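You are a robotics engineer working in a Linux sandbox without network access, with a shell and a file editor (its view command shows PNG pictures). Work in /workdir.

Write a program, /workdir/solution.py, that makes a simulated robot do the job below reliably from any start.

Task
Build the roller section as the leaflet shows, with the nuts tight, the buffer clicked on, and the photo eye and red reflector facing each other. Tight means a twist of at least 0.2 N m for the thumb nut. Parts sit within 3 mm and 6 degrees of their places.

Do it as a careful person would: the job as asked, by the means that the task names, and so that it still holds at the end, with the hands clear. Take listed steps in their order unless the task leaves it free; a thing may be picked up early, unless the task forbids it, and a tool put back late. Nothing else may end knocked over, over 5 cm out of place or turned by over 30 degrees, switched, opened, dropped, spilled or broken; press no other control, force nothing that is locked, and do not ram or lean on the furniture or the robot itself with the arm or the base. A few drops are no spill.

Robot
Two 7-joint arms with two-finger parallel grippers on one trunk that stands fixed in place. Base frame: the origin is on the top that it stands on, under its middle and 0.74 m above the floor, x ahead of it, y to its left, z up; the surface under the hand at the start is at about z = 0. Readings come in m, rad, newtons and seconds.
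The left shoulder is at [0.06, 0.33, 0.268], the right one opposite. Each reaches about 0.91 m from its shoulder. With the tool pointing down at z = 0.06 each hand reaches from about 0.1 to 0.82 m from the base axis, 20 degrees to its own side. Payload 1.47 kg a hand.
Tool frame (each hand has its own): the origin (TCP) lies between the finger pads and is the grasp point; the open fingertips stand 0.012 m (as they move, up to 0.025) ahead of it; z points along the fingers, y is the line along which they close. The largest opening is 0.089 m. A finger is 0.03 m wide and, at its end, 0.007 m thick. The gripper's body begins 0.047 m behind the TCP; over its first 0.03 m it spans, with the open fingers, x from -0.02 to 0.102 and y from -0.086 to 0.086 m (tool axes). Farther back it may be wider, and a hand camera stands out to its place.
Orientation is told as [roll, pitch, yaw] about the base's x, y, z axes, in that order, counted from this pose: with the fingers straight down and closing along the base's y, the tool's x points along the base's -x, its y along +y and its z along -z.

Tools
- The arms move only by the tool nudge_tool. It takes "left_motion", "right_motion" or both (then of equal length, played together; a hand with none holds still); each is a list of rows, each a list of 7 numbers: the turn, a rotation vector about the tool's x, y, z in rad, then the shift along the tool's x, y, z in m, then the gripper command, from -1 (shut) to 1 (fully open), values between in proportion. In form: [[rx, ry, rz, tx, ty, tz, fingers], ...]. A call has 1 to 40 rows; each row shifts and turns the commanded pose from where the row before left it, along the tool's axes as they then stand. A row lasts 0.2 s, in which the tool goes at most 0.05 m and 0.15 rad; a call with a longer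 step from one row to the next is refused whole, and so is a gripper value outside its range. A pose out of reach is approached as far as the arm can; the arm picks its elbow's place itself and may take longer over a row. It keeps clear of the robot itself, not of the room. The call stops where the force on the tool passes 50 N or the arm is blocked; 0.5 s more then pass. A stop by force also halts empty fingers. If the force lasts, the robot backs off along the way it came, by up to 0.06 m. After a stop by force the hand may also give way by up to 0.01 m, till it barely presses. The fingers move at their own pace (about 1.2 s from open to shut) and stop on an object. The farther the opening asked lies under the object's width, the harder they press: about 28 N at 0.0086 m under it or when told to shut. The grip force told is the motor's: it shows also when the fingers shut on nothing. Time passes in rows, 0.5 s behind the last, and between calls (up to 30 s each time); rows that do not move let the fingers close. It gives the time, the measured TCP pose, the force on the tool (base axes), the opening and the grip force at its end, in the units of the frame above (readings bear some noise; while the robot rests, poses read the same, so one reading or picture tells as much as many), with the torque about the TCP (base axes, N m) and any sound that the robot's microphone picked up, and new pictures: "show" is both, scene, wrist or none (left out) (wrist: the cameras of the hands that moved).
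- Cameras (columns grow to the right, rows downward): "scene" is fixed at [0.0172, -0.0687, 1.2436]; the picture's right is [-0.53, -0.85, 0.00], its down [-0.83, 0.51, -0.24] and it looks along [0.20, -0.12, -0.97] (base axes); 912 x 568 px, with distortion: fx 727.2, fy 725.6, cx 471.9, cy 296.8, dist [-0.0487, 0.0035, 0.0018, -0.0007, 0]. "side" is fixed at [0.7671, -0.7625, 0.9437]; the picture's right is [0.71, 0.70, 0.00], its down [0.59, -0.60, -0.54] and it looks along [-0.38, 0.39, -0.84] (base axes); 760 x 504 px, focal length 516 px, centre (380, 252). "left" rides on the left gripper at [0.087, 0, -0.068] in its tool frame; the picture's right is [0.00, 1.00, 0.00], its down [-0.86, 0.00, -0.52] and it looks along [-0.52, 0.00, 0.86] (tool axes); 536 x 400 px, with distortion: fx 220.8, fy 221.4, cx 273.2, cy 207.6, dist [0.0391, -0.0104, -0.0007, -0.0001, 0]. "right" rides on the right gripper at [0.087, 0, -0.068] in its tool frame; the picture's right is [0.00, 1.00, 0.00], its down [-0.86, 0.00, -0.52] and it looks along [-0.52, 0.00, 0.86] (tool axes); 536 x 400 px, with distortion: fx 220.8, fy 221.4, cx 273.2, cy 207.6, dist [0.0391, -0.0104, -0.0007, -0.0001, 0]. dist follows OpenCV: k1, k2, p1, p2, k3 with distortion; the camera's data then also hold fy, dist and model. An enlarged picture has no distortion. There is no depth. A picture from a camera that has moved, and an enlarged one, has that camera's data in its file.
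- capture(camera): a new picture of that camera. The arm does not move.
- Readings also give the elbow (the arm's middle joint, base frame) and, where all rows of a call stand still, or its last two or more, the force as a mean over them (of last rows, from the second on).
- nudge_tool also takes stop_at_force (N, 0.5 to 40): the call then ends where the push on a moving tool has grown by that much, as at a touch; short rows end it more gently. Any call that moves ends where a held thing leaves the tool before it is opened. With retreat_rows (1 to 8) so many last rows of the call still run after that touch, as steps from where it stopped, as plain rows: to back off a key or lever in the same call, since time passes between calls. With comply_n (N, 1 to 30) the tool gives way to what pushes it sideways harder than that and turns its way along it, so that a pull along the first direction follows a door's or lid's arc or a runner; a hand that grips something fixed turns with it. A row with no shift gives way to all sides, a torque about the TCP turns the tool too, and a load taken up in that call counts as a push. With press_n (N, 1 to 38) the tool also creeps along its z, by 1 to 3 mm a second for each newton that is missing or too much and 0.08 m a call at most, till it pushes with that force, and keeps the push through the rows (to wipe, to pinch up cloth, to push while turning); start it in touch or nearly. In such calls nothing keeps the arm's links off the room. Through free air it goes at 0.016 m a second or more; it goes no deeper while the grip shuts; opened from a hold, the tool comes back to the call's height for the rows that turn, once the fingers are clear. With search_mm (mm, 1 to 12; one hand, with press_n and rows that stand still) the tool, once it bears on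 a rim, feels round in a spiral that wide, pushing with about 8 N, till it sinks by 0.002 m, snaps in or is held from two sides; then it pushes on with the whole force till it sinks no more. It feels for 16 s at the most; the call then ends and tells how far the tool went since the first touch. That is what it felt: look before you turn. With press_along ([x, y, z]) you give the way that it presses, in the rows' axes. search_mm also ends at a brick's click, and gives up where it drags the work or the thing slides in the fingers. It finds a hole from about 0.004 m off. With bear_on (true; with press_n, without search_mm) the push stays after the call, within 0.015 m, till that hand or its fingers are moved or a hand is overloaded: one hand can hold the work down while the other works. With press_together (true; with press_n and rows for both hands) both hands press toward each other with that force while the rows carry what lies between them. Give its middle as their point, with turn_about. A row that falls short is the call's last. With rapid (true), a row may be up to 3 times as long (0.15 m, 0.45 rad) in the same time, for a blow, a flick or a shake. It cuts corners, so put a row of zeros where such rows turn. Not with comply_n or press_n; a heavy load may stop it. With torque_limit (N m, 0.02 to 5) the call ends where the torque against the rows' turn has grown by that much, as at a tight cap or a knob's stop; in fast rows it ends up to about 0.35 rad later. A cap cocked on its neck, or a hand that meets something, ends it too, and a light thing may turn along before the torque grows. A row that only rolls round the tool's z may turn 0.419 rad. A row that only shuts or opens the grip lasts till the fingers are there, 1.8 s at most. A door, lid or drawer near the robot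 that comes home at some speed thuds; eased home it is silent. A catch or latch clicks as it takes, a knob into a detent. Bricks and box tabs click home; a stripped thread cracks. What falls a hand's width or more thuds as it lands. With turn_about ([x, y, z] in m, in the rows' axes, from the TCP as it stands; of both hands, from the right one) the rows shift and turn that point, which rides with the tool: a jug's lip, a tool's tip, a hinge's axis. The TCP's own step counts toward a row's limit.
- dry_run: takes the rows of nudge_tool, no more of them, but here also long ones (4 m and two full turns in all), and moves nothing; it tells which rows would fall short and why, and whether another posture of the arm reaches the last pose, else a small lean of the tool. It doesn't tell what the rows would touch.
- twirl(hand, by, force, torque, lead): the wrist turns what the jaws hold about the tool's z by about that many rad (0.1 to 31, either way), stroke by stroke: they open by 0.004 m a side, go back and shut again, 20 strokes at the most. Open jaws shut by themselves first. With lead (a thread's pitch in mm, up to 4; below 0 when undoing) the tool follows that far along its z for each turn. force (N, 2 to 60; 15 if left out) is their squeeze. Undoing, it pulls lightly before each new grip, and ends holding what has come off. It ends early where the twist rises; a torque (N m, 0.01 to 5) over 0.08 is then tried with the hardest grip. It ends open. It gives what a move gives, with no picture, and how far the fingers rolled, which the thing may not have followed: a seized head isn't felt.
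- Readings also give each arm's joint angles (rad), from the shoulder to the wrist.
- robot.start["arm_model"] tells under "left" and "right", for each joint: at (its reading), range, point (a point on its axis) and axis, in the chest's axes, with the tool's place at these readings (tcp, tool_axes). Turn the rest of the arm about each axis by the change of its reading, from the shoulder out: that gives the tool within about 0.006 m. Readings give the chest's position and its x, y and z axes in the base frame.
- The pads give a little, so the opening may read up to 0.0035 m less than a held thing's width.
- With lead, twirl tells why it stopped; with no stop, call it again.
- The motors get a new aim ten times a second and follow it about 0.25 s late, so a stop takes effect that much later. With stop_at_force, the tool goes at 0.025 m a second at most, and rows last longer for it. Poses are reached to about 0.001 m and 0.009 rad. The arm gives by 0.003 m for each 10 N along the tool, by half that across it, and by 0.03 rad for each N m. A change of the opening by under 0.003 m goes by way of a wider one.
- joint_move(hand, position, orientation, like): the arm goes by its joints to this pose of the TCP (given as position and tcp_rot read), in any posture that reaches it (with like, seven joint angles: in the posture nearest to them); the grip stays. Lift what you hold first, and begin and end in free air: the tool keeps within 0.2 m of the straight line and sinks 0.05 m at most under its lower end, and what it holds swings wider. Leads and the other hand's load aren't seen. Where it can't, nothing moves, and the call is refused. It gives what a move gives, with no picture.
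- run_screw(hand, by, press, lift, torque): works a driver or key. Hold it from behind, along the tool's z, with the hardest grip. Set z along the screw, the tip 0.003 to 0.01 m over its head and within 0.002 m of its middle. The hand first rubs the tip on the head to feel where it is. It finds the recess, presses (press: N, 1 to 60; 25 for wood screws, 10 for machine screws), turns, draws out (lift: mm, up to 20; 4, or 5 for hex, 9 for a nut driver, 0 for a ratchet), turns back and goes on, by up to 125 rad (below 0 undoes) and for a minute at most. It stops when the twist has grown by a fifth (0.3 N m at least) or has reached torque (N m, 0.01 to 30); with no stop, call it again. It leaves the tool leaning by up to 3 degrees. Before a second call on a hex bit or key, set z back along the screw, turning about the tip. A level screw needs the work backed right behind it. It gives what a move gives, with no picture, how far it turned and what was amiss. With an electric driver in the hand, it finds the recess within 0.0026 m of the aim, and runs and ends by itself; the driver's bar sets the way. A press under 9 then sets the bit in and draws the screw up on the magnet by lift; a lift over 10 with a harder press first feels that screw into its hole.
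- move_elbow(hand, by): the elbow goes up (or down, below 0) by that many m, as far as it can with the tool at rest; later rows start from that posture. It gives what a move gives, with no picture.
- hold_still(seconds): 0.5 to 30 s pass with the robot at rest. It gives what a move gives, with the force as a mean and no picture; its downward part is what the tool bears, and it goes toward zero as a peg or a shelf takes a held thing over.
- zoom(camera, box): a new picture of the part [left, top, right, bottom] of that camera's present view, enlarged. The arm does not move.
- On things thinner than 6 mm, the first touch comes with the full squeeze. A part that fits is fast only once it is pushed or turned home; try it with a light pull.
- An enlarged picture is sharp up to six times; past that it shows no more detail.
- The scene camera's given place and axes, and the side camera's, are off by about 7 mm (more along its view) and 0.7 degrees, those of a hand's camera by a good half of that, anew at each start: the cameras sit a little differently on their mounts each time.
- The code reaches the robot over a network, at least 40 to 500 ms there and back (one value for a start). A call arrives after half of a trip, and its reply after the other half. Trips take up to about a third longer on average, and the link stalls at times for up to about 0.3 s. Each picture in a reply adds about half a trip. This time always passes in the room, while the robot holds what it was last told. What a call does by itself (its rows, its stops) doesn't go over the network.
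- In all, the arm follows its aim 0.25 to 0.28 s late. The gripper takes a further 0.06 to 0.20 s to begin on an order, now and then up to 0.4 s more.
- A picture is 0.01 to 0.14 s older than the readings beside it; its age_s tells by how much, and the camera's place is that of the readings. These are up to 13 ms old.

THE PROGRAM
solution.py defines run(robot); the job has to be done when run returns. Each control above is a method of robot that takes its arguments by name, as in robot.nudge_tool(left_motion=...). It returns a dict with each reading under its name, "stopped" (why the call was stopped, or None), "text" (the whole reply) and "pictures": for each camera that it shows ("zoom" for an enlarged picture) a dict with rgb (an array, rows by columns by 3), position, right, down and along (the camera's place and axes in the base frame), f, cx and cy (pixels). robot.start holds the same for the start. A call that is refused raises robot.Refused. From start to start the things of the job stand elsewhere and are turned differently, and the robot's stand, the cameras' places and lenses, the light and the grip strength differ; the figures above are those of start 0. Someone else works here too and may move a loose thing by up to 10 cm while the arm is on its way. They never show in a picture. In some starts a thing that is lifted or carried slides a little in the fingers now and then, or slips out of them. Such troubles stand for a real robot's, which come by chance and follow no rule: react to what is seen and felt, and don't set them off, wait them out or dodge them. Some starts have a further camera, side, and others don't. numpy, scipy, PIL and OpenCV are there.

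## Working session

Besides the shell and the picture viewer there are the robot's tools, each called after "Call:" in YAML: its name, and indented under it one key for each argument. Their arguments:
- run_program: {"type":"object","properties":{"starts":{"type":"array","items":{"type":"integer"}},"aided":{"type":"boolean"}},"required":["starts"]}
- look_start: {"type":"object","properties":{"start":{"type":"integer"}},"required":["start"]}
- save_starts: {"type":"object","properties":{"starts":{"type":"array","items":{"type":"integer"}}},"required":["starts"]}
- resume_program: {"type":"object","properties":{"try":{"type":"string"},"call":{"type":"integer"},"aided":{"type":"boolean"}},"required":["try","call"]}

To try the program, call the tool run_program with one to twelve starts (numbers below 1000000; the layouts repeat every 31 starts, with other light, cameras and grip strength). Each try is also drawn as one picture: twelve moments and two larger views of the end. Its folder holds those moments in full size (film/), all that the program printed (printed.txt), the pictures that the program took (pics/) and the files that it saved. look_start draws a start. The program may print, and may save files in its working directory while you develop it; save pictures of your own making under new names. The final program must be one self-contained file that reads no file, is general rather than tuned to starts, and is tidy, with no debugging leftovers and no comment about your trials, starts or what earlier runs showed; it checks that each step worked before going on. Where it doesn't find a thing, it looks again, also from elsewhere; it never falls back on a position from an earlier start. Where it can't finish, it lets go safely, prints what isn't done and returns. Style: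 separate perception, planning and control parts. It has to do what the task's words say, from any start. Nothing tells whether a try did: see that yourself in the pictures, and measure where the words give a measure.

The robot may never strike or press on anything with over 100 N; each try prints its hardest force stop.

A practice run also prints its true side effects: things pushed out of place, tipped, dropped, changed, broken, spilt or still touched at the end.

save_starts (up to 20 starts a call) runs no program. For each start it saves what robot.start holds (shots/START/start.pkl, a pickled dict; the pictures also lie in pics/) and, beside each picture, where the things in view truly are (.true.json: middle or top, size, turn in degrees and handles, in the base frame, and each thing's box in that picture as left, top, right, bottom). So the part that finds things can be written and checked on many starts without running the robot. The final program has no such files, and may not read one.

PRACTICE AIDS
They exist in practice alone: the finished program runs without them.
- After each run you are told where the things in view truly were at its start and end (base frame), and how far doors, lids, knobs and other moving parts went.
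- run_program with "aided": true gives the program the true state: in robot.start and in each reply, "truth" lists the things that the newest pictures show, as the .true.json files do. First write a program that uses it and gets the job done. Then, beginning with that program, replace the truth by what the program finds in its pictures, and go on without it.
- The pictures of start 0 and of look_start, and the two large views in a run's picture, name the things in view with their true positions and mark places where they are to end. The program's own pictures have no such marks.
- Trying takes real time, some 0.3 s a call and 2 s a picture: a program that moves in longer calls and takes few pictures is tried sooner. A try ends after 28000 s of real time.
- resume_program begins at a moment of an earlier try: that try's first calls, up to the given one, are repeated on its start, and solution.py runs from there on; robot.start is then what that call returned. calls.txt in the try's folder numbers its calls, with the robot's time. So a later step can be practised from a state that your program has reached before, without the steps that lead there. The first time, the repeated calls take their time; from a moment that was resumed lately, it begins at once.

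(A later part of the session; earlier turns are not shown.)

Call:
run_program:
  starts: [52,1035,63,64,65,66,67,68]
  aided: true

```text
start 52: the program ran to its end; ended at 1711 s after 518 calls; force stops 0; side effects: none; picture: runs/031_start52/film.png
truly, at the start (base frame, m): conveyor bed plate middle [0.445, -0.095, 0.046], turned -88.0 degrees; slotted side rail middle [0.36, -0.345, 0.018], turned 0.0 degrees; guide bar middle [0.433, -0.583, 0.009], turned -19.0 degrees; slotted side rail middle [0.296, -0.41, 0.018], turned 6.0 degrees; guide bar middle [0.291, -0.487, 0.009], turned 4.0 degrees; steel roller middle [0.241, 0.182, 0.022], turned -90.0 degrees; steel roller middle [0.347, 0.436, 0.016], turned -155.0 degrees; steel roller middle [0.474, 0.182, 0.022], turned -90.0 degrees; red rubber roller middle [0.589, 0.233, 0.016], turned 64.0 degrees; steel roller middle [0.288, 0.182, 0.022], turned -90.0 degrees; red rubber roller middle [0.427, 0.182, 0.022], turned -90.0 degrees; end stop middle [0.212, 0.323, 0.031], turned -110.0 degrees; post sleeve middle [0.409, -0.31, 0.028], turned -142.0 degrees; post sleeve middle [0.097, -0.033, 0.028], turned -37.0 degrees; photo eye middle [0.232, -0.14, 0.011], turned -26.0 degrees; reflector middle [0.145, 0.07, 0.011], turned -180.0 degrees
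truly, at the end (base frame, m): conveyor bed plate middle [0.446, -0.095, 0.046], turned -88.0 degrees; slotted side rail middle [0.375, -0.08, 0.028], turned 92.0 degrees; guide bar middle [0.515, -0.077, 0.055], turned 92.0 degrees; slotted side rail middle [0.516, -0.076, 0.028], turned 92.0 degrees; guide bar middle [0.375, -0.08, 0.055], turned 92.0 degrees; steel roller middle [0.446, -0.147, 0.038], turned -178.0 degrees; steel roller middle [0.44, 0.037, 0.038], turned -178.0 degrees; steel roller middle [0.444, -0.009, 0.038], turned 2.0 degrees; red rubber roller middle [0.448, -0.193, 0.038], turned 2.0 degrees; steel roller middle [0.443, -0.055, 0.038], turned 2.0 degrees; red rubber roller middle [0.444, -0.101, 0.038], turned 2.0 degrees; end stop middle [0.45, -0.262, 0.041], turned -89.0 degrees; post sleeve middle [0.544, -0.122, 0.038], turned -178.0 degrees; post sleeve middle [0.349, -0.127, 0.038], turned 2.0 degrees; photo eye middle [0.356, -0.128, 0.077], turned -88.0 degrees; reflector middle [0.541, -0.122, 0.077], turned -88.0 degrees
[43] stock lacking: [] weak: []
[518] end; done 20 t 1711 cpu 56 MB 761

start 1035: the program ran to its end; ended at 2033 s after 669 calls; force stops 1, the hardest at 50 N; side effects: none; picture: runs/031_start1035/film.png
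truly, at the start (base frame, m): conveyor bed plate middle [0.426, -0.229, 0.046], turned 91.0 degrees; slotted side rail middle [0.45, -0.456, 0.018], turned 0.0 degrees; guide bar middle [0.102, -0.515, 0.009], turned -156.0 degrees; slotted side rail middle [0.502, -0.694, 0.018], turned -10.0 degrees; guide bar middle [0.294, -0.629, 0.009], turned 179.0 degrees; steel roller middle [0.258, 0.118, 0.022], turned -89.0 degrees; steel roller middle [0.351, 0.121, 0.022], turned -89.0 degrees; steel roller middle [0.454, 0.295, 0.016], turned -108.0 degrees; red rubber roller middle [0.397, 0.122, 0.022], turned -89.0 degrees; steel roller middle [0.304, 0.12, 0.022], turned -89.0 degrees; red rubber roller middle [0.098, 0.19, 0.016], turned -113.0 degrees; end stop middle [0.351, 0.246, 0.031], turned -62.0 degrees; post sleeve middle [0.247, -0.148, 0.028], turned -153.0 degrees; post sleeve middle [0.118, -0.187, 0.028], turned 77.0 degrees; photo eye middle [0.136, -0.071, 0.011], turned 155.0 degrees; reflector middle [0.224, -0.367, 0.011], turned 39.0 degrees
truly, at the end (base frame, m): conveyor bed plate middle [0.425, -0.229, 0.046], turned 91.0 degrees; slotted side rail middle [0.496, -0.245, 0.028], turned -89.0 degrees; guide bar middle [0.495, -0.245, 0.055], turned -89.0 degrees; slotted side rail middle [0.355, -0.247, 0.028], turned -89.0 degrees; guide bar middle [0.355, -0.246, 0.055], turned -89.0 degrees; steel roller middle [0.428, -0.36, 0.038], turned -179.0 degrees; steel roller middle [0.425, -0.269, 0.038], turned -179.0 degrees; steel roller middle [0.424, -0.177, 0.038], turned -179.0 degrees; red rubber roller middle [0.423, -0.223, 0.038], turned -179.0 degrees; steel roller middle [0.425, -0.315, 0.038], turned -179.0 degrees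; red rubber roller middle [0.423, -0.131, 0.038], turned -179.0 degrees; end stop middle [0.423, -0.063, 0.041], turned -89.0 degrees; post sleeve middle [0.327, -0.201, 0.038], turned -89.0 degrees; post sleeve middle [0.523, -0.198, 0.038], turned 1.0 degrees; photo eye middle [0.515, -0.199, 0.077], turned 91.0 degrees; reflector middle [0.331, -0.202, 0.077], turned 91.0 degrees
[43] stock lacking: [] weak: []
[211] red roller in slot 6: the right arm did not get where it should (stopped in row 2 (right hand): the force on the tool passed its limit at 50 N (the readings are from after the stop); the commanded pos
[530] a reflector is not seen where it was
[669] end; done 20 t 2033 cpu 85 MB 768

start 63: the program ran to its end; ended at 1776 s after 640 calls; force stops 0; side effects: none; picture: runs/031_start63/film.png
truly, at the start (base frame, m): conveyor bed plate middle [0.426, -0.009, 0.046], turned -93.0 degrees; slotted side rail middle [0.28, -0.251, 0.018], turned -1.0 degrees; guide bar middle [0.261, -0.426, 0.009], turned -2.0 degrees; slotted side rail middle [0.472, -0.32, 0.018], turned 170.0 degrees; guide bar middle [0.359, -0.385, 0.009], turned 0.0 degrees; steel roller middle [0.254, 0.311, 0.022], turned -95.0 degrees; steel roller middle [0.159, 0.466, 0.016], turned 85.0 degrees; steel roller middle [0.485, 0.292, 0.022], turned -95.0 degrees; red rubber roller middle [0.443, 0.434, 0.016], turned 173.0 degrees; steel roller middle [0.073, 0.156, 0.016], turned -90.0 degrees; red rubber roller middle [0.439, 0.296, 0.022], turned -95.0 degrees; end stop middle [0.253, 0.461, 0.031], turned -57.0 degrees; post sleeve middle [0.247, -0.211, 0.028], turned -105.0 degrees; post sleeve middle [0.26, -0.144, 0.028], turned 53.0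 degrees; photo eye middle [0.206, -0.163, 0.011], turned 83.0 degrees; reflector middle [0.19, 0.081, 0.011], turned 63.0 degrees
truly, at the end (base frame, m): conveyor bed plate middle [0.426, -0.009, 0.046], turned -93.0 degrees; slotted side rail middle [0.357, 0.011, 0.028], turned 87.0 degrees; guide bar middle [0.357, 0.011, 0.055], turned 87.0 degrees; slotted side rail middle [0.496, 0.005, 0.028], turned -93.0 degrees; guide bar middle [0.497, 0.005, 0.055], turned 87.0 degrees; steel roller middle [0.43, 0.124, 0.038], turned 177.0 degrees; steel roller middle [0.422, -0.06, 0.038], turned -3.0 degrees; steel roller middle [0.428, 0.078, 0.038], turned -3.0 degrees; red rubber roller middle [0.424, -0.014, 0.038], turned 177.0 degrees; steel roller middle [0.426, 0.032, 0.038], turned -3.0 degrees; red rubber roller middle [0.42, -0.106, 0.038], turned -3.0 degrees; end stop middle [0.418, -0.176, 0.041], turned -93.0 degrees; post sleeve middle [0.326, -0.035, 0.038], turned -2.0 degrees; post sleeve middle [0.523, -0.043, 0.038], turned -93.0 degrees; photo eye middle [0.334, -0.034, 0.077], turned -92.0 degrees; reflector middle [0.519, -0.043, 0.077], turned -93.0 degrees
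[41] stock lacking: [] weak: []
[147] steel roller in slot 3: the steel roller does not look as expected from close by
[197] red roller in slot 4: the red roller has slipped out of the fingers
[640] end; done 20 t 1776 cpu 64 MB 756

start 64: the program ran to its end; ended at 2072 s after 679 calls; force stops 0; side effects: none; picture: runs/031_start64/film.png
truly, at the start (base frame, m): conveyor bed plate middle [0.424, 0.198, 0.046], turned -90.0 degrees; slotted side rail middle [0.383, -0.046, 0.018], turned 2.0 degrees; guide bar middle [0.42, -0.151, 0.009], turned 5.0 degrees; slotted side rail middle [0.296, -0.093, 0.018], turned -2.0 degrees; guide bar middle [0.344, -0.238, 0.009], turned 166.0 degrees; steel roller middle [0.141, 0.501, 0.016], turned -101.0 degrees; steel roller middle [0.338, 0.5, 0.022], turned -90.0 degrees; steel roller middle [0.571, 0.512, 0.016], turned -83.0 degrees; red rubber roller middle [0.384, 0.5, 0.022], turned -90.0 degrees; steel roller middle [0.291, 0.5, 0.022], turned -90.0 degrees; red rubber roller middle [0.345, 0.746, 0.016], turned 36.0 degrees; end stop middle [0.228, 0.644, 0.031], turned -104.0 degrees; post sleeve middle [0.061, 0.151, 0.028], turned -144.0 degrees; post sleeve middle [0.075, 0.192, 0.028], turned 95.0 degrees; photo eye middle [0.165, 0.388, 0.011], turned -155.0 degrees; reflector middle [0.21, 0.133, 0.011], turned 170.0 degrees
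truly, at the end (base frame, m): conveyor bed plate middle [0.424, 0.198, 0.046], turned -90.0 degrees; slotted side rail middle [0.494, 0.215, 0.028], turned 90.0 degrees; guide bar middle [0.493, 0.215, 0.055], turned -90.0 degrees; slotted side rail middle [0.354, 0.215, 0.028], turned 90.0 degrees; guide bar middle [0.354, 0.214, 0.055], turned 90.0 degrees; steel roller middle [0.423, 0.147, 0.038], turned 180.0 degrees; steel roller middle [0.423, 0.238, 0.038], turned 180.0 degrees; steel roller middle [0.423, 0.33, 0.038], turned 180.0 degrees; red rubber roller middle [0.424, 0.1, 0.038], turned 180.0 degrees; steel roller middle [0.423, 0.285, 0.038], turned 180.0 degrees; red rubber roller middle [0.422, 0.193, 0.038], turned 0.0 degrees; end stop middle [0.423, 0.031, 0.041], turned -90.0 degrees; post sleeve middle [0.522, 0.168, 0.038], turned 90.0 degrees; post sleeve middle [0.326, 0.168, 0.038], turned -90.0 degrees; photo eye middle [0.333, 0.168, 0.077], turned -90.0 degrees; reflector middle [0.517, 0.169, 0.077], turned -90.0 degrees
[41] stock lacking: [] weak: []
[295] thumb nut 1: the thumb nut has slipped out of the fingers
[679] end; done 20 t 2072 cpu 90 MB 758

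start 65: the program ran to its end; ended at 2218 s after 741 calls; force stops 0; side effects: none; picture: runs/031_start65/film.png
truly, at the start (base frame, m): conveyor bed plate middle [0.454, 0.081, 0.046], turned -90.0 degrees; slotted side rail middle [0.443, -0.158, 0.018], turned -2.0 degrees; guide bar middle [0.434, -0.25, 0.009], turned -4.0 degrees; slotted side rail middle [0.363, -0.202, 0.018], turned 1.0 degrees; guide bar middle [0.416, -0.32, 0.009], turned -176.0 degrees; steel roller middle [0.243, 0.155, 0.016], turned -89.0 degrees; steel roller middle [0.31, 0.617, 0.016], turned 39.0 degrees; steel roller middle [0.477, 0.4, 0.022], turned -90.0 degrees; red rubber roller middle [0.384, 0.4, 0.022], turned -90.0 degrees; steel roller middle [0.201, 0.485, 0.016], turned -4.0 degrees; red rubber roller middle [0.431, 0.4, 0.022], turned -90.0 degrees; end stop middle [0.26, 0.53, 0.031], turned -90.0 degrees; post sleeve middle [0.141, 0.018, 0.028], turned -15.0 degrees; post sleeve middle [0.29, 0.148, 0.028], turned -163.0 degrees; photo eye middle [0.121, -0.039, 0.011], turned 117.0 degrees; reflector middle [0.236, -0.041, 0.011], turned -48.0 degrees
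truly, at the end (base frame, m): conveyor bed plate middle [0.454, 0.082, 0.046], turned -90.0 degrees; slotted side rail middle [0.524, 0.098, 0.028], turned 90.0 degrees; guide bar middle [0.383, 0.097, 0.055], turned 90.0 degrees; slotted side rail middle [0.383, 0.097, 0.028], turned -89.0 degrees; guide bar middle [0.524, 0.099, 0.055], turned -90.0 degrees; steel roller middle [0.454, 0.121, 0.038], turned -180.0 degrees; steel roller middle [0.452, 0.213, 0.038], turned 0.0 degrees; steel roller middle [0.452, 0.166, 0.038], turned -180.0 degrees; red rubber roller middle [0.455, 0.075, 0.038], turned -180.0 degrees; steel roller middle [0.453, 0.029, 0.038], turned -179.0 degrees; red rubber roller middle [0.456, -0.017, 0.038], turned -179.0 degrees; end stop middle [0.455, -0.085, 0.041], turned -89.0 degrees; post sleeve middle [0.551, 0.053, 0.038], turned -180.0 degrees; photo eye middle [0.363, 0.051, 0.077], turned -90.0 degrees; reflector middle [0.547, 0.052, 0.077], turned -90.0 degrees; thumb nut middle [0.522, 0.244, 0.072], turned -160.0 degrees
[41] stock lacking: [] weak: []
[89] steel roller in slot 1: the steel roller has slipped out of the fingers
[217] steel roller in slot 5: the steel roller has slipped out of the fingers
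[488] thumb nut 3: the thumb nut has slipped out of the fingers
[741] end; done 20 t 2218 cpu 90 MB 759

start 66: the program ran to its end; ended at 1758 s after 586 calls; force stops 0; side effects: none; picture: runs/031_start66/film.png
truly, at the start (base frame, m): conveyor bed plate middle [0.447, 0.024, 0.046], turned -89.0 degrees; slotted side rail middle [0.394, -0.222, 0.018], turned 3.0 degrees; guide bar middle [0.378, -0.342, 0.009], turned 1.0 degrees; slotted side rail middle [0.387, -0.3, 0.018], turned -2.0 degrees; guide bar middle [0.367, -0.44, 0.009], turned 12.0 degrees; steel roller middle [0.245, 0.3, 0.022], turned -90.0 degrees; steel roller middle [0.338, 0.3, 0.022], turned -90.0 degrees; steel roller middle [0.295, 0.534, 0.016], turned 150.0 degrees; red rubber roller middle [0.384, 0.3, 0.022], turned -90.0 degrees; steel roller middle [0.291, 0.3, 0.022], turned -90.0 degrees; red rubber roller middle [0.491, 0.472, 0.016], turned 76.0 degrees; end stop middle [0.311, 0.43, 0.031], turned -70.0 degrees; post sleeve middle [0.241, 0.165, 0.028], turned 81.0 degrees; post sleeve middle [0.258, 0.022, 0.028], turned 49.0 degrees; photo eye middle [0.268, -0.129, 0.011], turned 16.0 degrees; reflector middle [0.175, 0.05, 0.011], turned -104.0 degrees
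truly, at the end (base frame, m): conveyor bed plate middle [0.447, 0.024, 0.046], turned -89.0 degrees; slotted side rail middle [0.517, 0.042, 0.028], turned 91.0 degrees; guide bar middle [0.516, 0.041, 0.055], turned 91.0 degrees; slotted side rail middle [0.377, 0.04, 0.028], turned 91.0 degrees; guide bar middle [0.376, 0.04, 0.055], turned 91.0 degrees; steel roller middle [0.446, -0.027, 0.038], turned -179.0 degrees; steel roller middle [0.445, 0.111, 0.038], turned 1.0 degrees; steel roller middle [0.444, 0.157, 0.038], turned -179.0 degrees; red rubber roller middle [0.448, -0.074, 0.038], turned 1.0 degrees; steel roller middle [0.444, 0.064, 0.038], turned 1.0 degrees; red rubber roller middle [0.447, 0.018, 0.038], turned 1.0 degrees; end stop middle [0.448, -0.142, 0.041], turned -90.0 degrees; post sleeve middle [0.349, -0.006, 0.038], turned 1.0 degrees; post sleeve middle [0.545, -0.005, 0.038], turned -89.0 degrees; photo eye middle [0.356, -0.006, 0.077], turned -90.0 degrees; reflector middle [0.542, -0.005, 0.077], turned -90.0 degrees
[41] stock lacking: [] weak: []
[586] end; done 20 t 1758 cpu 55 MB 728

start 67: the program ran to its end; ended at 1766 s after 652 calls; force stops 0; side effects: none; picture: runs/031_start67/film.png
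truly, at the start (base frame, m): conveyor bed plate middle [0.421, -0.048, 0.046], turned -84.0 degrees; slotted side rail middle [0.388, -0.289, 0.018], turned 3.0 degrees; guide bar middle [0.365, -0.399, 0.009], turned -2.0 degrees; slotted side rail middle [0.358, -0.348, 0.018], turned -3.0 degrees; guide bar middle [0.548, -0.479, 0.009], turned -8.0 degrees; steel roller middle [0.202, 0.272, 0.022], turned -88.0 degrees; steel roller middle [0.295, 0.274, 0.022], turned -88.0 degrees; steel roller middle [0.645, 0.364, 0.016], turned -9.0 degrees; red rubber roller middle [0.308, 0.481, 0.016], turned -178.0 degrees; steel roller middle [0.249, 0.273, 0.022], turned -88.0 degrees; red rubber roller middle [0.388, 0.277, 0.022], turned -88.0 degrees; end stop middle [0.247, 0.414, 0.031], turned -86.0 degrees; post sleeve middle [0.247, -0.035, 0.028], turned 22.0 degrees; post sleeve middle [0.133, -0.121, 0.028], turned -32.0 degrees; photo eye middle [0.096, 0.033, 0.011], turned -25.0 degrees; reflector middle [0.091, 0.222, 0.011], turned -165.0 degrees
truly, at the end (base frame, m): conveyor bed plate middle [0.42, -0.048, 0.046], turned -85.0 degrees; slotted side rail middle [0.349, -0.038, 0.028], turned 96.0 degrees; guide bar middle [0.348, -0.038, 0.055], turned 96.0 degrees; slotted side rail middle [0.489, -0.024, 0.028], turned 96.0 degrees; guide bar middle [0.489, -0.024, 0.055], turned 95.0 degrees; steel roller middle [0.423, -0.099, 0.038], turned 5.0 degrees; steel roller middle [0.41, 0.038, 0.038], turned 6.0 degrees; steel roller middle [0.409, 0.083, 0.038], turned 6.0 degrees; red rubber roller middle [0.428, -0.146, 0.038], turned -174.0 degrees; steel roller middle [0.415, -0.008, 0.038], turned -174.0 degrees; red rubber roller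 middle [0.419, -0.054, 0.038], turned 6.0 degrees; end stop middle [0.436, -0.213, 0.041], turned -85.0 degrees; post sleeve middle [0.521, -0.069, 0.038], turned -85.0 degrees; post sleeve middle [0.326, -0.086, 0.038], turned 5.0 degrees; photo eye middle [0.333, -0.086, 0.077], turned -85.0 degrees; reflector middle [0.517, -0.068, 0.077], turned -84.0 degrees
[41] stock lacking: [] weak: []
[257] guide bar 1: the fingers did not close on the guide bar
[652] end; done 20 t 1766 cpu 77 MB 775

start 68: the program ran to its end; ended at 2053 s after 704 calls; force stops 0; side effects: none; picture: runs/031_start68/film.png
truly, at the start (base frame, m): conveyor bed plate middle [0.45, 0.113, 0.046], turned -89.0 degrees; slotted side rail middle [0.431, -0.372, 0.018], turned -8.0 degrees; guide bar middle [0.461, -0.252, 0.009], turned 2.0 degrees; slotted side rail middle [0.174, -0.186, 0.018], turned -7.0 degrees; guide bar middle [0.296, -0.306, 0.009], turned 1.0 degrees; steel roller middle [0.238, 0.27, 0.016], turned -171.0 degrees; steel roller middle [0.341, 0.406, 0.022], turned -96.0 degrees; steel roller middle [0.423, 0.589, 0.016], turned -34.0 degrees; red rubber roller middle [0.387, 0.401, 0.022], turned -96.0 degrees; steel roller middle [0.295, 0.41, 0.022], turned -96.0 degrees; red rubber roller middle [0.434, 0.396, 0.022], turned -96.0 degrees; end stop middle [0.13, 0.484, 0.031], turned -55.0 degrees; post sleeve middle [0.25, 0.07, 0.028], turned -180.0 degrees; post sleeve middle [0.513, -0.128, 0.028], turned -49.0 degrees; photo eye middle [0.075, 0.177, 0.011], turned 110.0 degrees; reflector middle [0.196, 0.154, 0.011], turned -64.0 degrees
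truly, at the end (base frame, m): conveyor bed plate middle [0.448, 0.112, 0.046], turned -88.0 degrees; slotted side rail middle [0.518, 0.132, 0.028], turned 92.0 degrees; guide bar middle [0.518, 0.13, 0.055], turned 92.0 degrees; slotted side rail middle [0.378, 0.127, 0.028], turned -88.0 degrees; guide bar middle [0.378, 0.126, 0.055], turned 92.0 degrees; steel roller middle [0.445, 0.199, 0.038], turned -178.0 degrees; steel roller middle [0.446, 0.153, 0.038], turned -178.0 degrees; steel roller middle [0.444, 0.245, 0.038], turned 2.0 degrees; red rubber roller middle [0.448, 0.107, 0.038], turned -178.0 degrees; steel roller middle [0.448, 0.061, 0.038], turned -178.0 degrees; red rubber roller middle [0.451, 0.014, 0.038], turned -178.0 degrees; end stop middle [0.452, -0.054, 0.041], turned 92.0 degrees; post sleeve middle [0.351, 0.079, 0.038], turned -88.0 degrees; post sleeve middle [0.548, 0.085, 0.038], turned 2.0 degrees; photo eye middle [0.358, 0.08, 0.077], turned -88.0 degrees; reflector middle [0.543, 0.086, 0.077], turned -88.0 degrees
[39] stock lacking: [] weak: []
[69] side rail 2: the left arm did not get where it should (it fell short)
[82] side rail 2: the side rail has slipped out of the fingers
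[305] red roller in slot 6: the red roller has slipped out of the fingers
[650] photo eye: the photo eye does not look as expected from close by
[704] end; done 20 t 2053 cpu 90 MB 758
```

```bash
cd /workdir; cat tr; grep -n "" runs/031_start1035/notes.txt | sed -n '/slot 5: done/,/slot 6: done/p' | cut -c1-420; ./tr 031_start1035 196 222; tail -32 runs/031_start65/notes.txt | cut -c1-160
```

```text
#!/bin/sh
cd /workdir; python3 dev_trace.py "$@"
54:[201 t=434 cpu=18] steel roller in slot 5: done
55:[211 t=458 cpu=19] red roller in slot 6: the right arm did not get where it should (stopped in row 2 (right hand): the force on the tool passed its limit at 50 N (the readings are from after the stop); the commanded pose is now the measured one)
56:[224 t=471 cpu=20]   near red roller 0.85 [np.float64(1.0)] [-0.6 -0.5]
57:[229 t=482 cpu=20]  picked red roller right detour cost 2.8 lean 15 at [0.097 0.19  0.016] width 31.6
58:[240 t=514 cpu=21]   plate 0.54 [0.1 0.2]
59:[246 t=528 cpu=24]   found red roller [(0.78, False, [458.0, -523.0, 16.0], [-0.0, -0.0, 1.0]), (0.8, False, [458.0, -523.0, 16.0], [0.0, 0.0, 1.0])]
60:[251 t=537 cpu=24]   near red roller 0.92 [np.float64(1.0)] [-0.1 -0.3]
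61:[255 t=547 cpu=24]  picked red roller right final cost 2.8 lean 0 at [ 0.458 -0.523  0.016] width 31.2
62:[257 t=550 cpu=24]   in hand red roller 0.89 -0.2 -0.3 -0.3
63:[258 t=550 cpu=25]   plate 0.54 [-0.4 -0.4]
64:[262 t=559 cpu=25]   seat red roller 0.1 0.1 aside 0.5 [ 0.4 -0.1] 
65:[265 t=564 cpu=25]   verify 0.9 [ 0.3 -0.2  1.2] 0.2
66:[265 t=564 cpu=25] red roller in slot 6: done
196 nudge l 3r d[-0.0 -0.8 0.3] g0  -> t426 [423.0 -176.1 82.4] [0.000 0.002 -3.122] F[0.1 0.2 -1.1] T[0.01 -0.01 0.01] o31.6
197 nudge l 3r d[0.5 0.5 1.0] g0  -> t427 [423.9 -176.4 81.3] [0.000 0.002 -3.122] F[0.2 0.8 -2.2] T[0.02 0.00 -0.01] o31.6
198 nudge l 5r d[-0.1 -0.0 32.9] g0 stop_at_force=8 -> t430 [424.9 -176.8 51.5] [0.000 0.004 -3.124] F[-0.2 1.3 -0.6] T[0.02 -0.01 0.00] o31.6 STOP stopped in row 5 (left hand): the force on the tool changed by as much as was asked; the commanded pose now lies on the row's line
    # seat steel roller 0.1 0.1 aside 1.4 [1.4 0.2]
199 nudge l 2r d[0.0 0.0 0.0] g37  -> t432 [425.3 -175.6 51.0] [-0.003 0.002 -3.124] F[-0.5 2.8 1.1] T[0.02 0.01 -0.03] o36.4
200 nudge l 7r d[-0.7 0.4 -119.0] g37  -> t434 [422.4 -176.5 171.7] [0.000 0.003 -3.124] F[-1.0 -0.2 0.8] T[0.00 0.00 -0.01] o36.9
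201 zoom l 
    # verify 0.74 [0.1 0.1 0.1] -0.0
    # steel roller in slot 5: done
202 nudge l 36r d[501.0 -1217.2 -186.6] g37  -> t444 [105.0 829.5 355.7] [0.000 -0.002 -1.663] F[0.0 0.6 -0.4] T[0.04 -0.01 -0.03] o36.9
203 dry_r r 21r d[-418.3 -960.4 312.8] g37  right hand would fall short: row 9, 10, 11, 12, 13, 14 (row 9: the arm would meet the other arm; sho
204 dry_r r 20r d[-437.0 -955.9 312.8] g37  right hand would fall short: row 9, 10, 11, 12, 13, 14 (row 9: the arm would meet the other arm; sho
205 dry_r r 23r d[-397.9 -968.9 312.9] g37  right hand would fall short: row 12, 13, 14, 15, 16 (row 12: the arm would meet the other arm; short
206 dry_r r 22r d[-397.6 -967.9 312.9] g37  right hand would fall short: row 10, 11, 12, 13, 14, 15 (row 10: the arm would meet the other arm; s
207 dry_r r 22r d[-387.0 -972.3 313.0] g37  right hand would fall short: row 10, 11, 12, 13, 14, 15 (row 10: the arm would meet the other arm; s
208 dry_r r 27r d[-478.8 -529.4 245.2] g37  every row is in reach
209 nudge r 37r d[-333.6 -1445.8 120.7] g56  -> t455 [88.3 164.9 172.2] [0.004 0.260 -1.974] F[0.2 0.2 -0.3] T[-0.01 0.01 0.01] o55.8
210 zoom r 
211 nudge r 4r d[0.9 -1.7 85.7] g56  -> t458 [91.0 169.5 149.8] [0.004 0.262 -1.974] F[-0.3 -0.4 -0.2] T[0.03 0.00 0.01] o55.8 STOP stopped in row 2 (right hand): the force on the tool passed its limit at 50 N (the readings are from after the stop); the commande
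    # red roller in slot 6: the right arm did not get where it should (stopped in row 2 (right hand): the force on the tool passed its limit at 50 N (the readings are from after the stop); the commanded pose is now the measured one)
212 nudge r 2r d[0.0 0.0 0.0] g56  -> t459 [90.9 169.5 149.9] [0.004 0.260 -1.974] F[-0.3 0.3 -0.5] T[0.00 0.00 -0.04] o55.8
213 nudge r 5r d[-2.0 -1.8 -21.4] g56  -> t461 [86.7 163.3 169.8] [0.004 0.260 -1.974] F[0.9 0.1 0.4] T[0.00 0.02 0.00] o55.8
214 nudge r 3r d[-0.1 -0.4 -0.2] g56  -> t462 [86.7 163.4 169.8] [0.004 0.260 -1.974] F[0.0 -0.1 0.5] T[-0.02 -0.03 0.00] o55.8
215 dry_r r 13r d[55.0 476.1 125.6] g56  right hand would fall short: row 1, 2, 3, 4, 5, 6, 7, 8 (row 1: the arm would meet the other arm; sh
216 dry_r r 12r d[35.8 460.3 122.0] g56  right hand would fall short: row 1, 2, 3, 4, 5, 6, 7 (row 1: the arm would meet the other arm; short
217 dry_r r 12r d[24.7 444.4 118.4] g56  right hand would fall short: row 1, 2, 3, 4, 5, 6, 7 (row 1: the arm would meet the other arm; short
218 dry_r r 13r d[66.4 492.0 129.2] g56  right hand would fall short: row 1, 2, 3, 4, 5, 6, 7, 8, 9 (row 1: the arm would meet the other arm;
219 dry_r r 13r d[77.8 507.9 132.8] g56  right hand would fall short: row 1, 2, 3, 4, 5, 6, 7, 8, 9 (row 1: the arm would meet the other arm;
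220 dry_r r 15r d[-59.8 862.8 129.4] g56  every row is in reach
221 nudge r 4r d[-13.9 -0.9 -3.9] g56  -> t468 [79.8 151.3 169.8] [0.004 0.260 -1.974] F[-0.6 0.2 0.1] T[0.00 0.03 -0.01] o55.8
222 zoom r 
[662 t=2061 cpu=83]   seat buffer 0.0 0.0 aside 1.1 [ 1.1 -0.1] snap
[665 t=2065 cpu=83]   verify 0.95 [0.2 1.  1.5] 0.1
[665 t=2065 cpu=83] buffer: done
[670 t=2073 cpu=84]   near post sleeve 0.92 [np.float64(1.0)] [-0.3 -0.4]
[674 t=2083 cpu=84]  picked post sleeve left final cost 2.2 lean 11 at [0.29  0.148 0.028] width 20.3
[676 t=2086 cpu=84]   in hand post sleeve 0.64 -0.3 -0.1 0.8
[677 t=2086 cpu=85]   plate 0.65 [-1.8 -0.4]
[679 t=2095 cpu=85]   seat post sleeve 0.1 0.1 aside 0.4 [ 0.1 -0.4] 
[682 t=2099 cpu=85]   verify 0.86 [-1.   0.7  2.2] 0.1
[682 t=2099 cpu=85] post sleeve 1: done
[687 t=2107 cpu=86]   near post sleeve 0.86 [np.float64(1.0)] [-0.   0.2]
[692 t=2119 cpu=86]  picked post sleeve left final cost 1.0 lean 0 at [0.141 0.018 0.028] width 20.2
[694 t=2121 cpu=86]   in hand post sleeve 0.66 0.6 -1.1 -0.6
[695 t=2121 cpu=87]   plate 0.66 [1.8 0.1]
[698 t=2132 cpu=87]   seat post sleeve 0.0 0.0 aside 0.6 [-0.1 -0.5] 
[701 t=2136 cpu=87]   verify 0.99 [-0.5  1.3  2.5] -0.1
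[701 t=2136 cpu=87] post sleeve 2: done
[706 t=2146 cpu=87]   near photo eye 0.85 [np.float64(1.0)] [0.4 0.2]
[712 t=2159 cpu=87]  picked photo eye left final cost 5.8 lean 11 at [ 0.127 -0.036  0.011] width 21.8
[714 t=2164 cpu=87]   in hand photo eye 0.85 -2.7 1.3 -2.4
[715 t=2164 cpu=88]   plate 0.67 [0.5 0.4]
[718 t=2172 cpu=88]   seat photo eye -0.1 -0.1 aside 0.4 [0.  0.4] 
[721 t=2177 cpu=89]   verify 0.85 [ 0.4 -0.7  1.1] 0.1
[721 t=2177 cpu=89] photo eye: done
[726 t=2184 cpu=89]   near reflector 0.95 [np.float64(1.0)] [-0.2 -0. ]
[732 t=2197 cpu=89]  picked reflector left final cost 1.1 lean 0 at [ 0.239 -0.038  0.011] width 28.1
[734 t=2200 cpu=89]   in hand reflector 0.9 -0.7 0.2 -0.4
[735 t=2200 cpu=90]   plate 0.69 [0.3 0.2]
[737 t=2207 cpu=90]   seat reflector 0.0 0.0 aside 0.9 [0.6 0.7] 
[740 t=2211 cpu=90]   verify 0.96 [ 1.5 -0.7  0.8] -0.3
[740 t=2211 cpu=90] reflector: done
[741 t=2218 cpu=90] end; done 20 t 2218 cpu 90 MB 759
```

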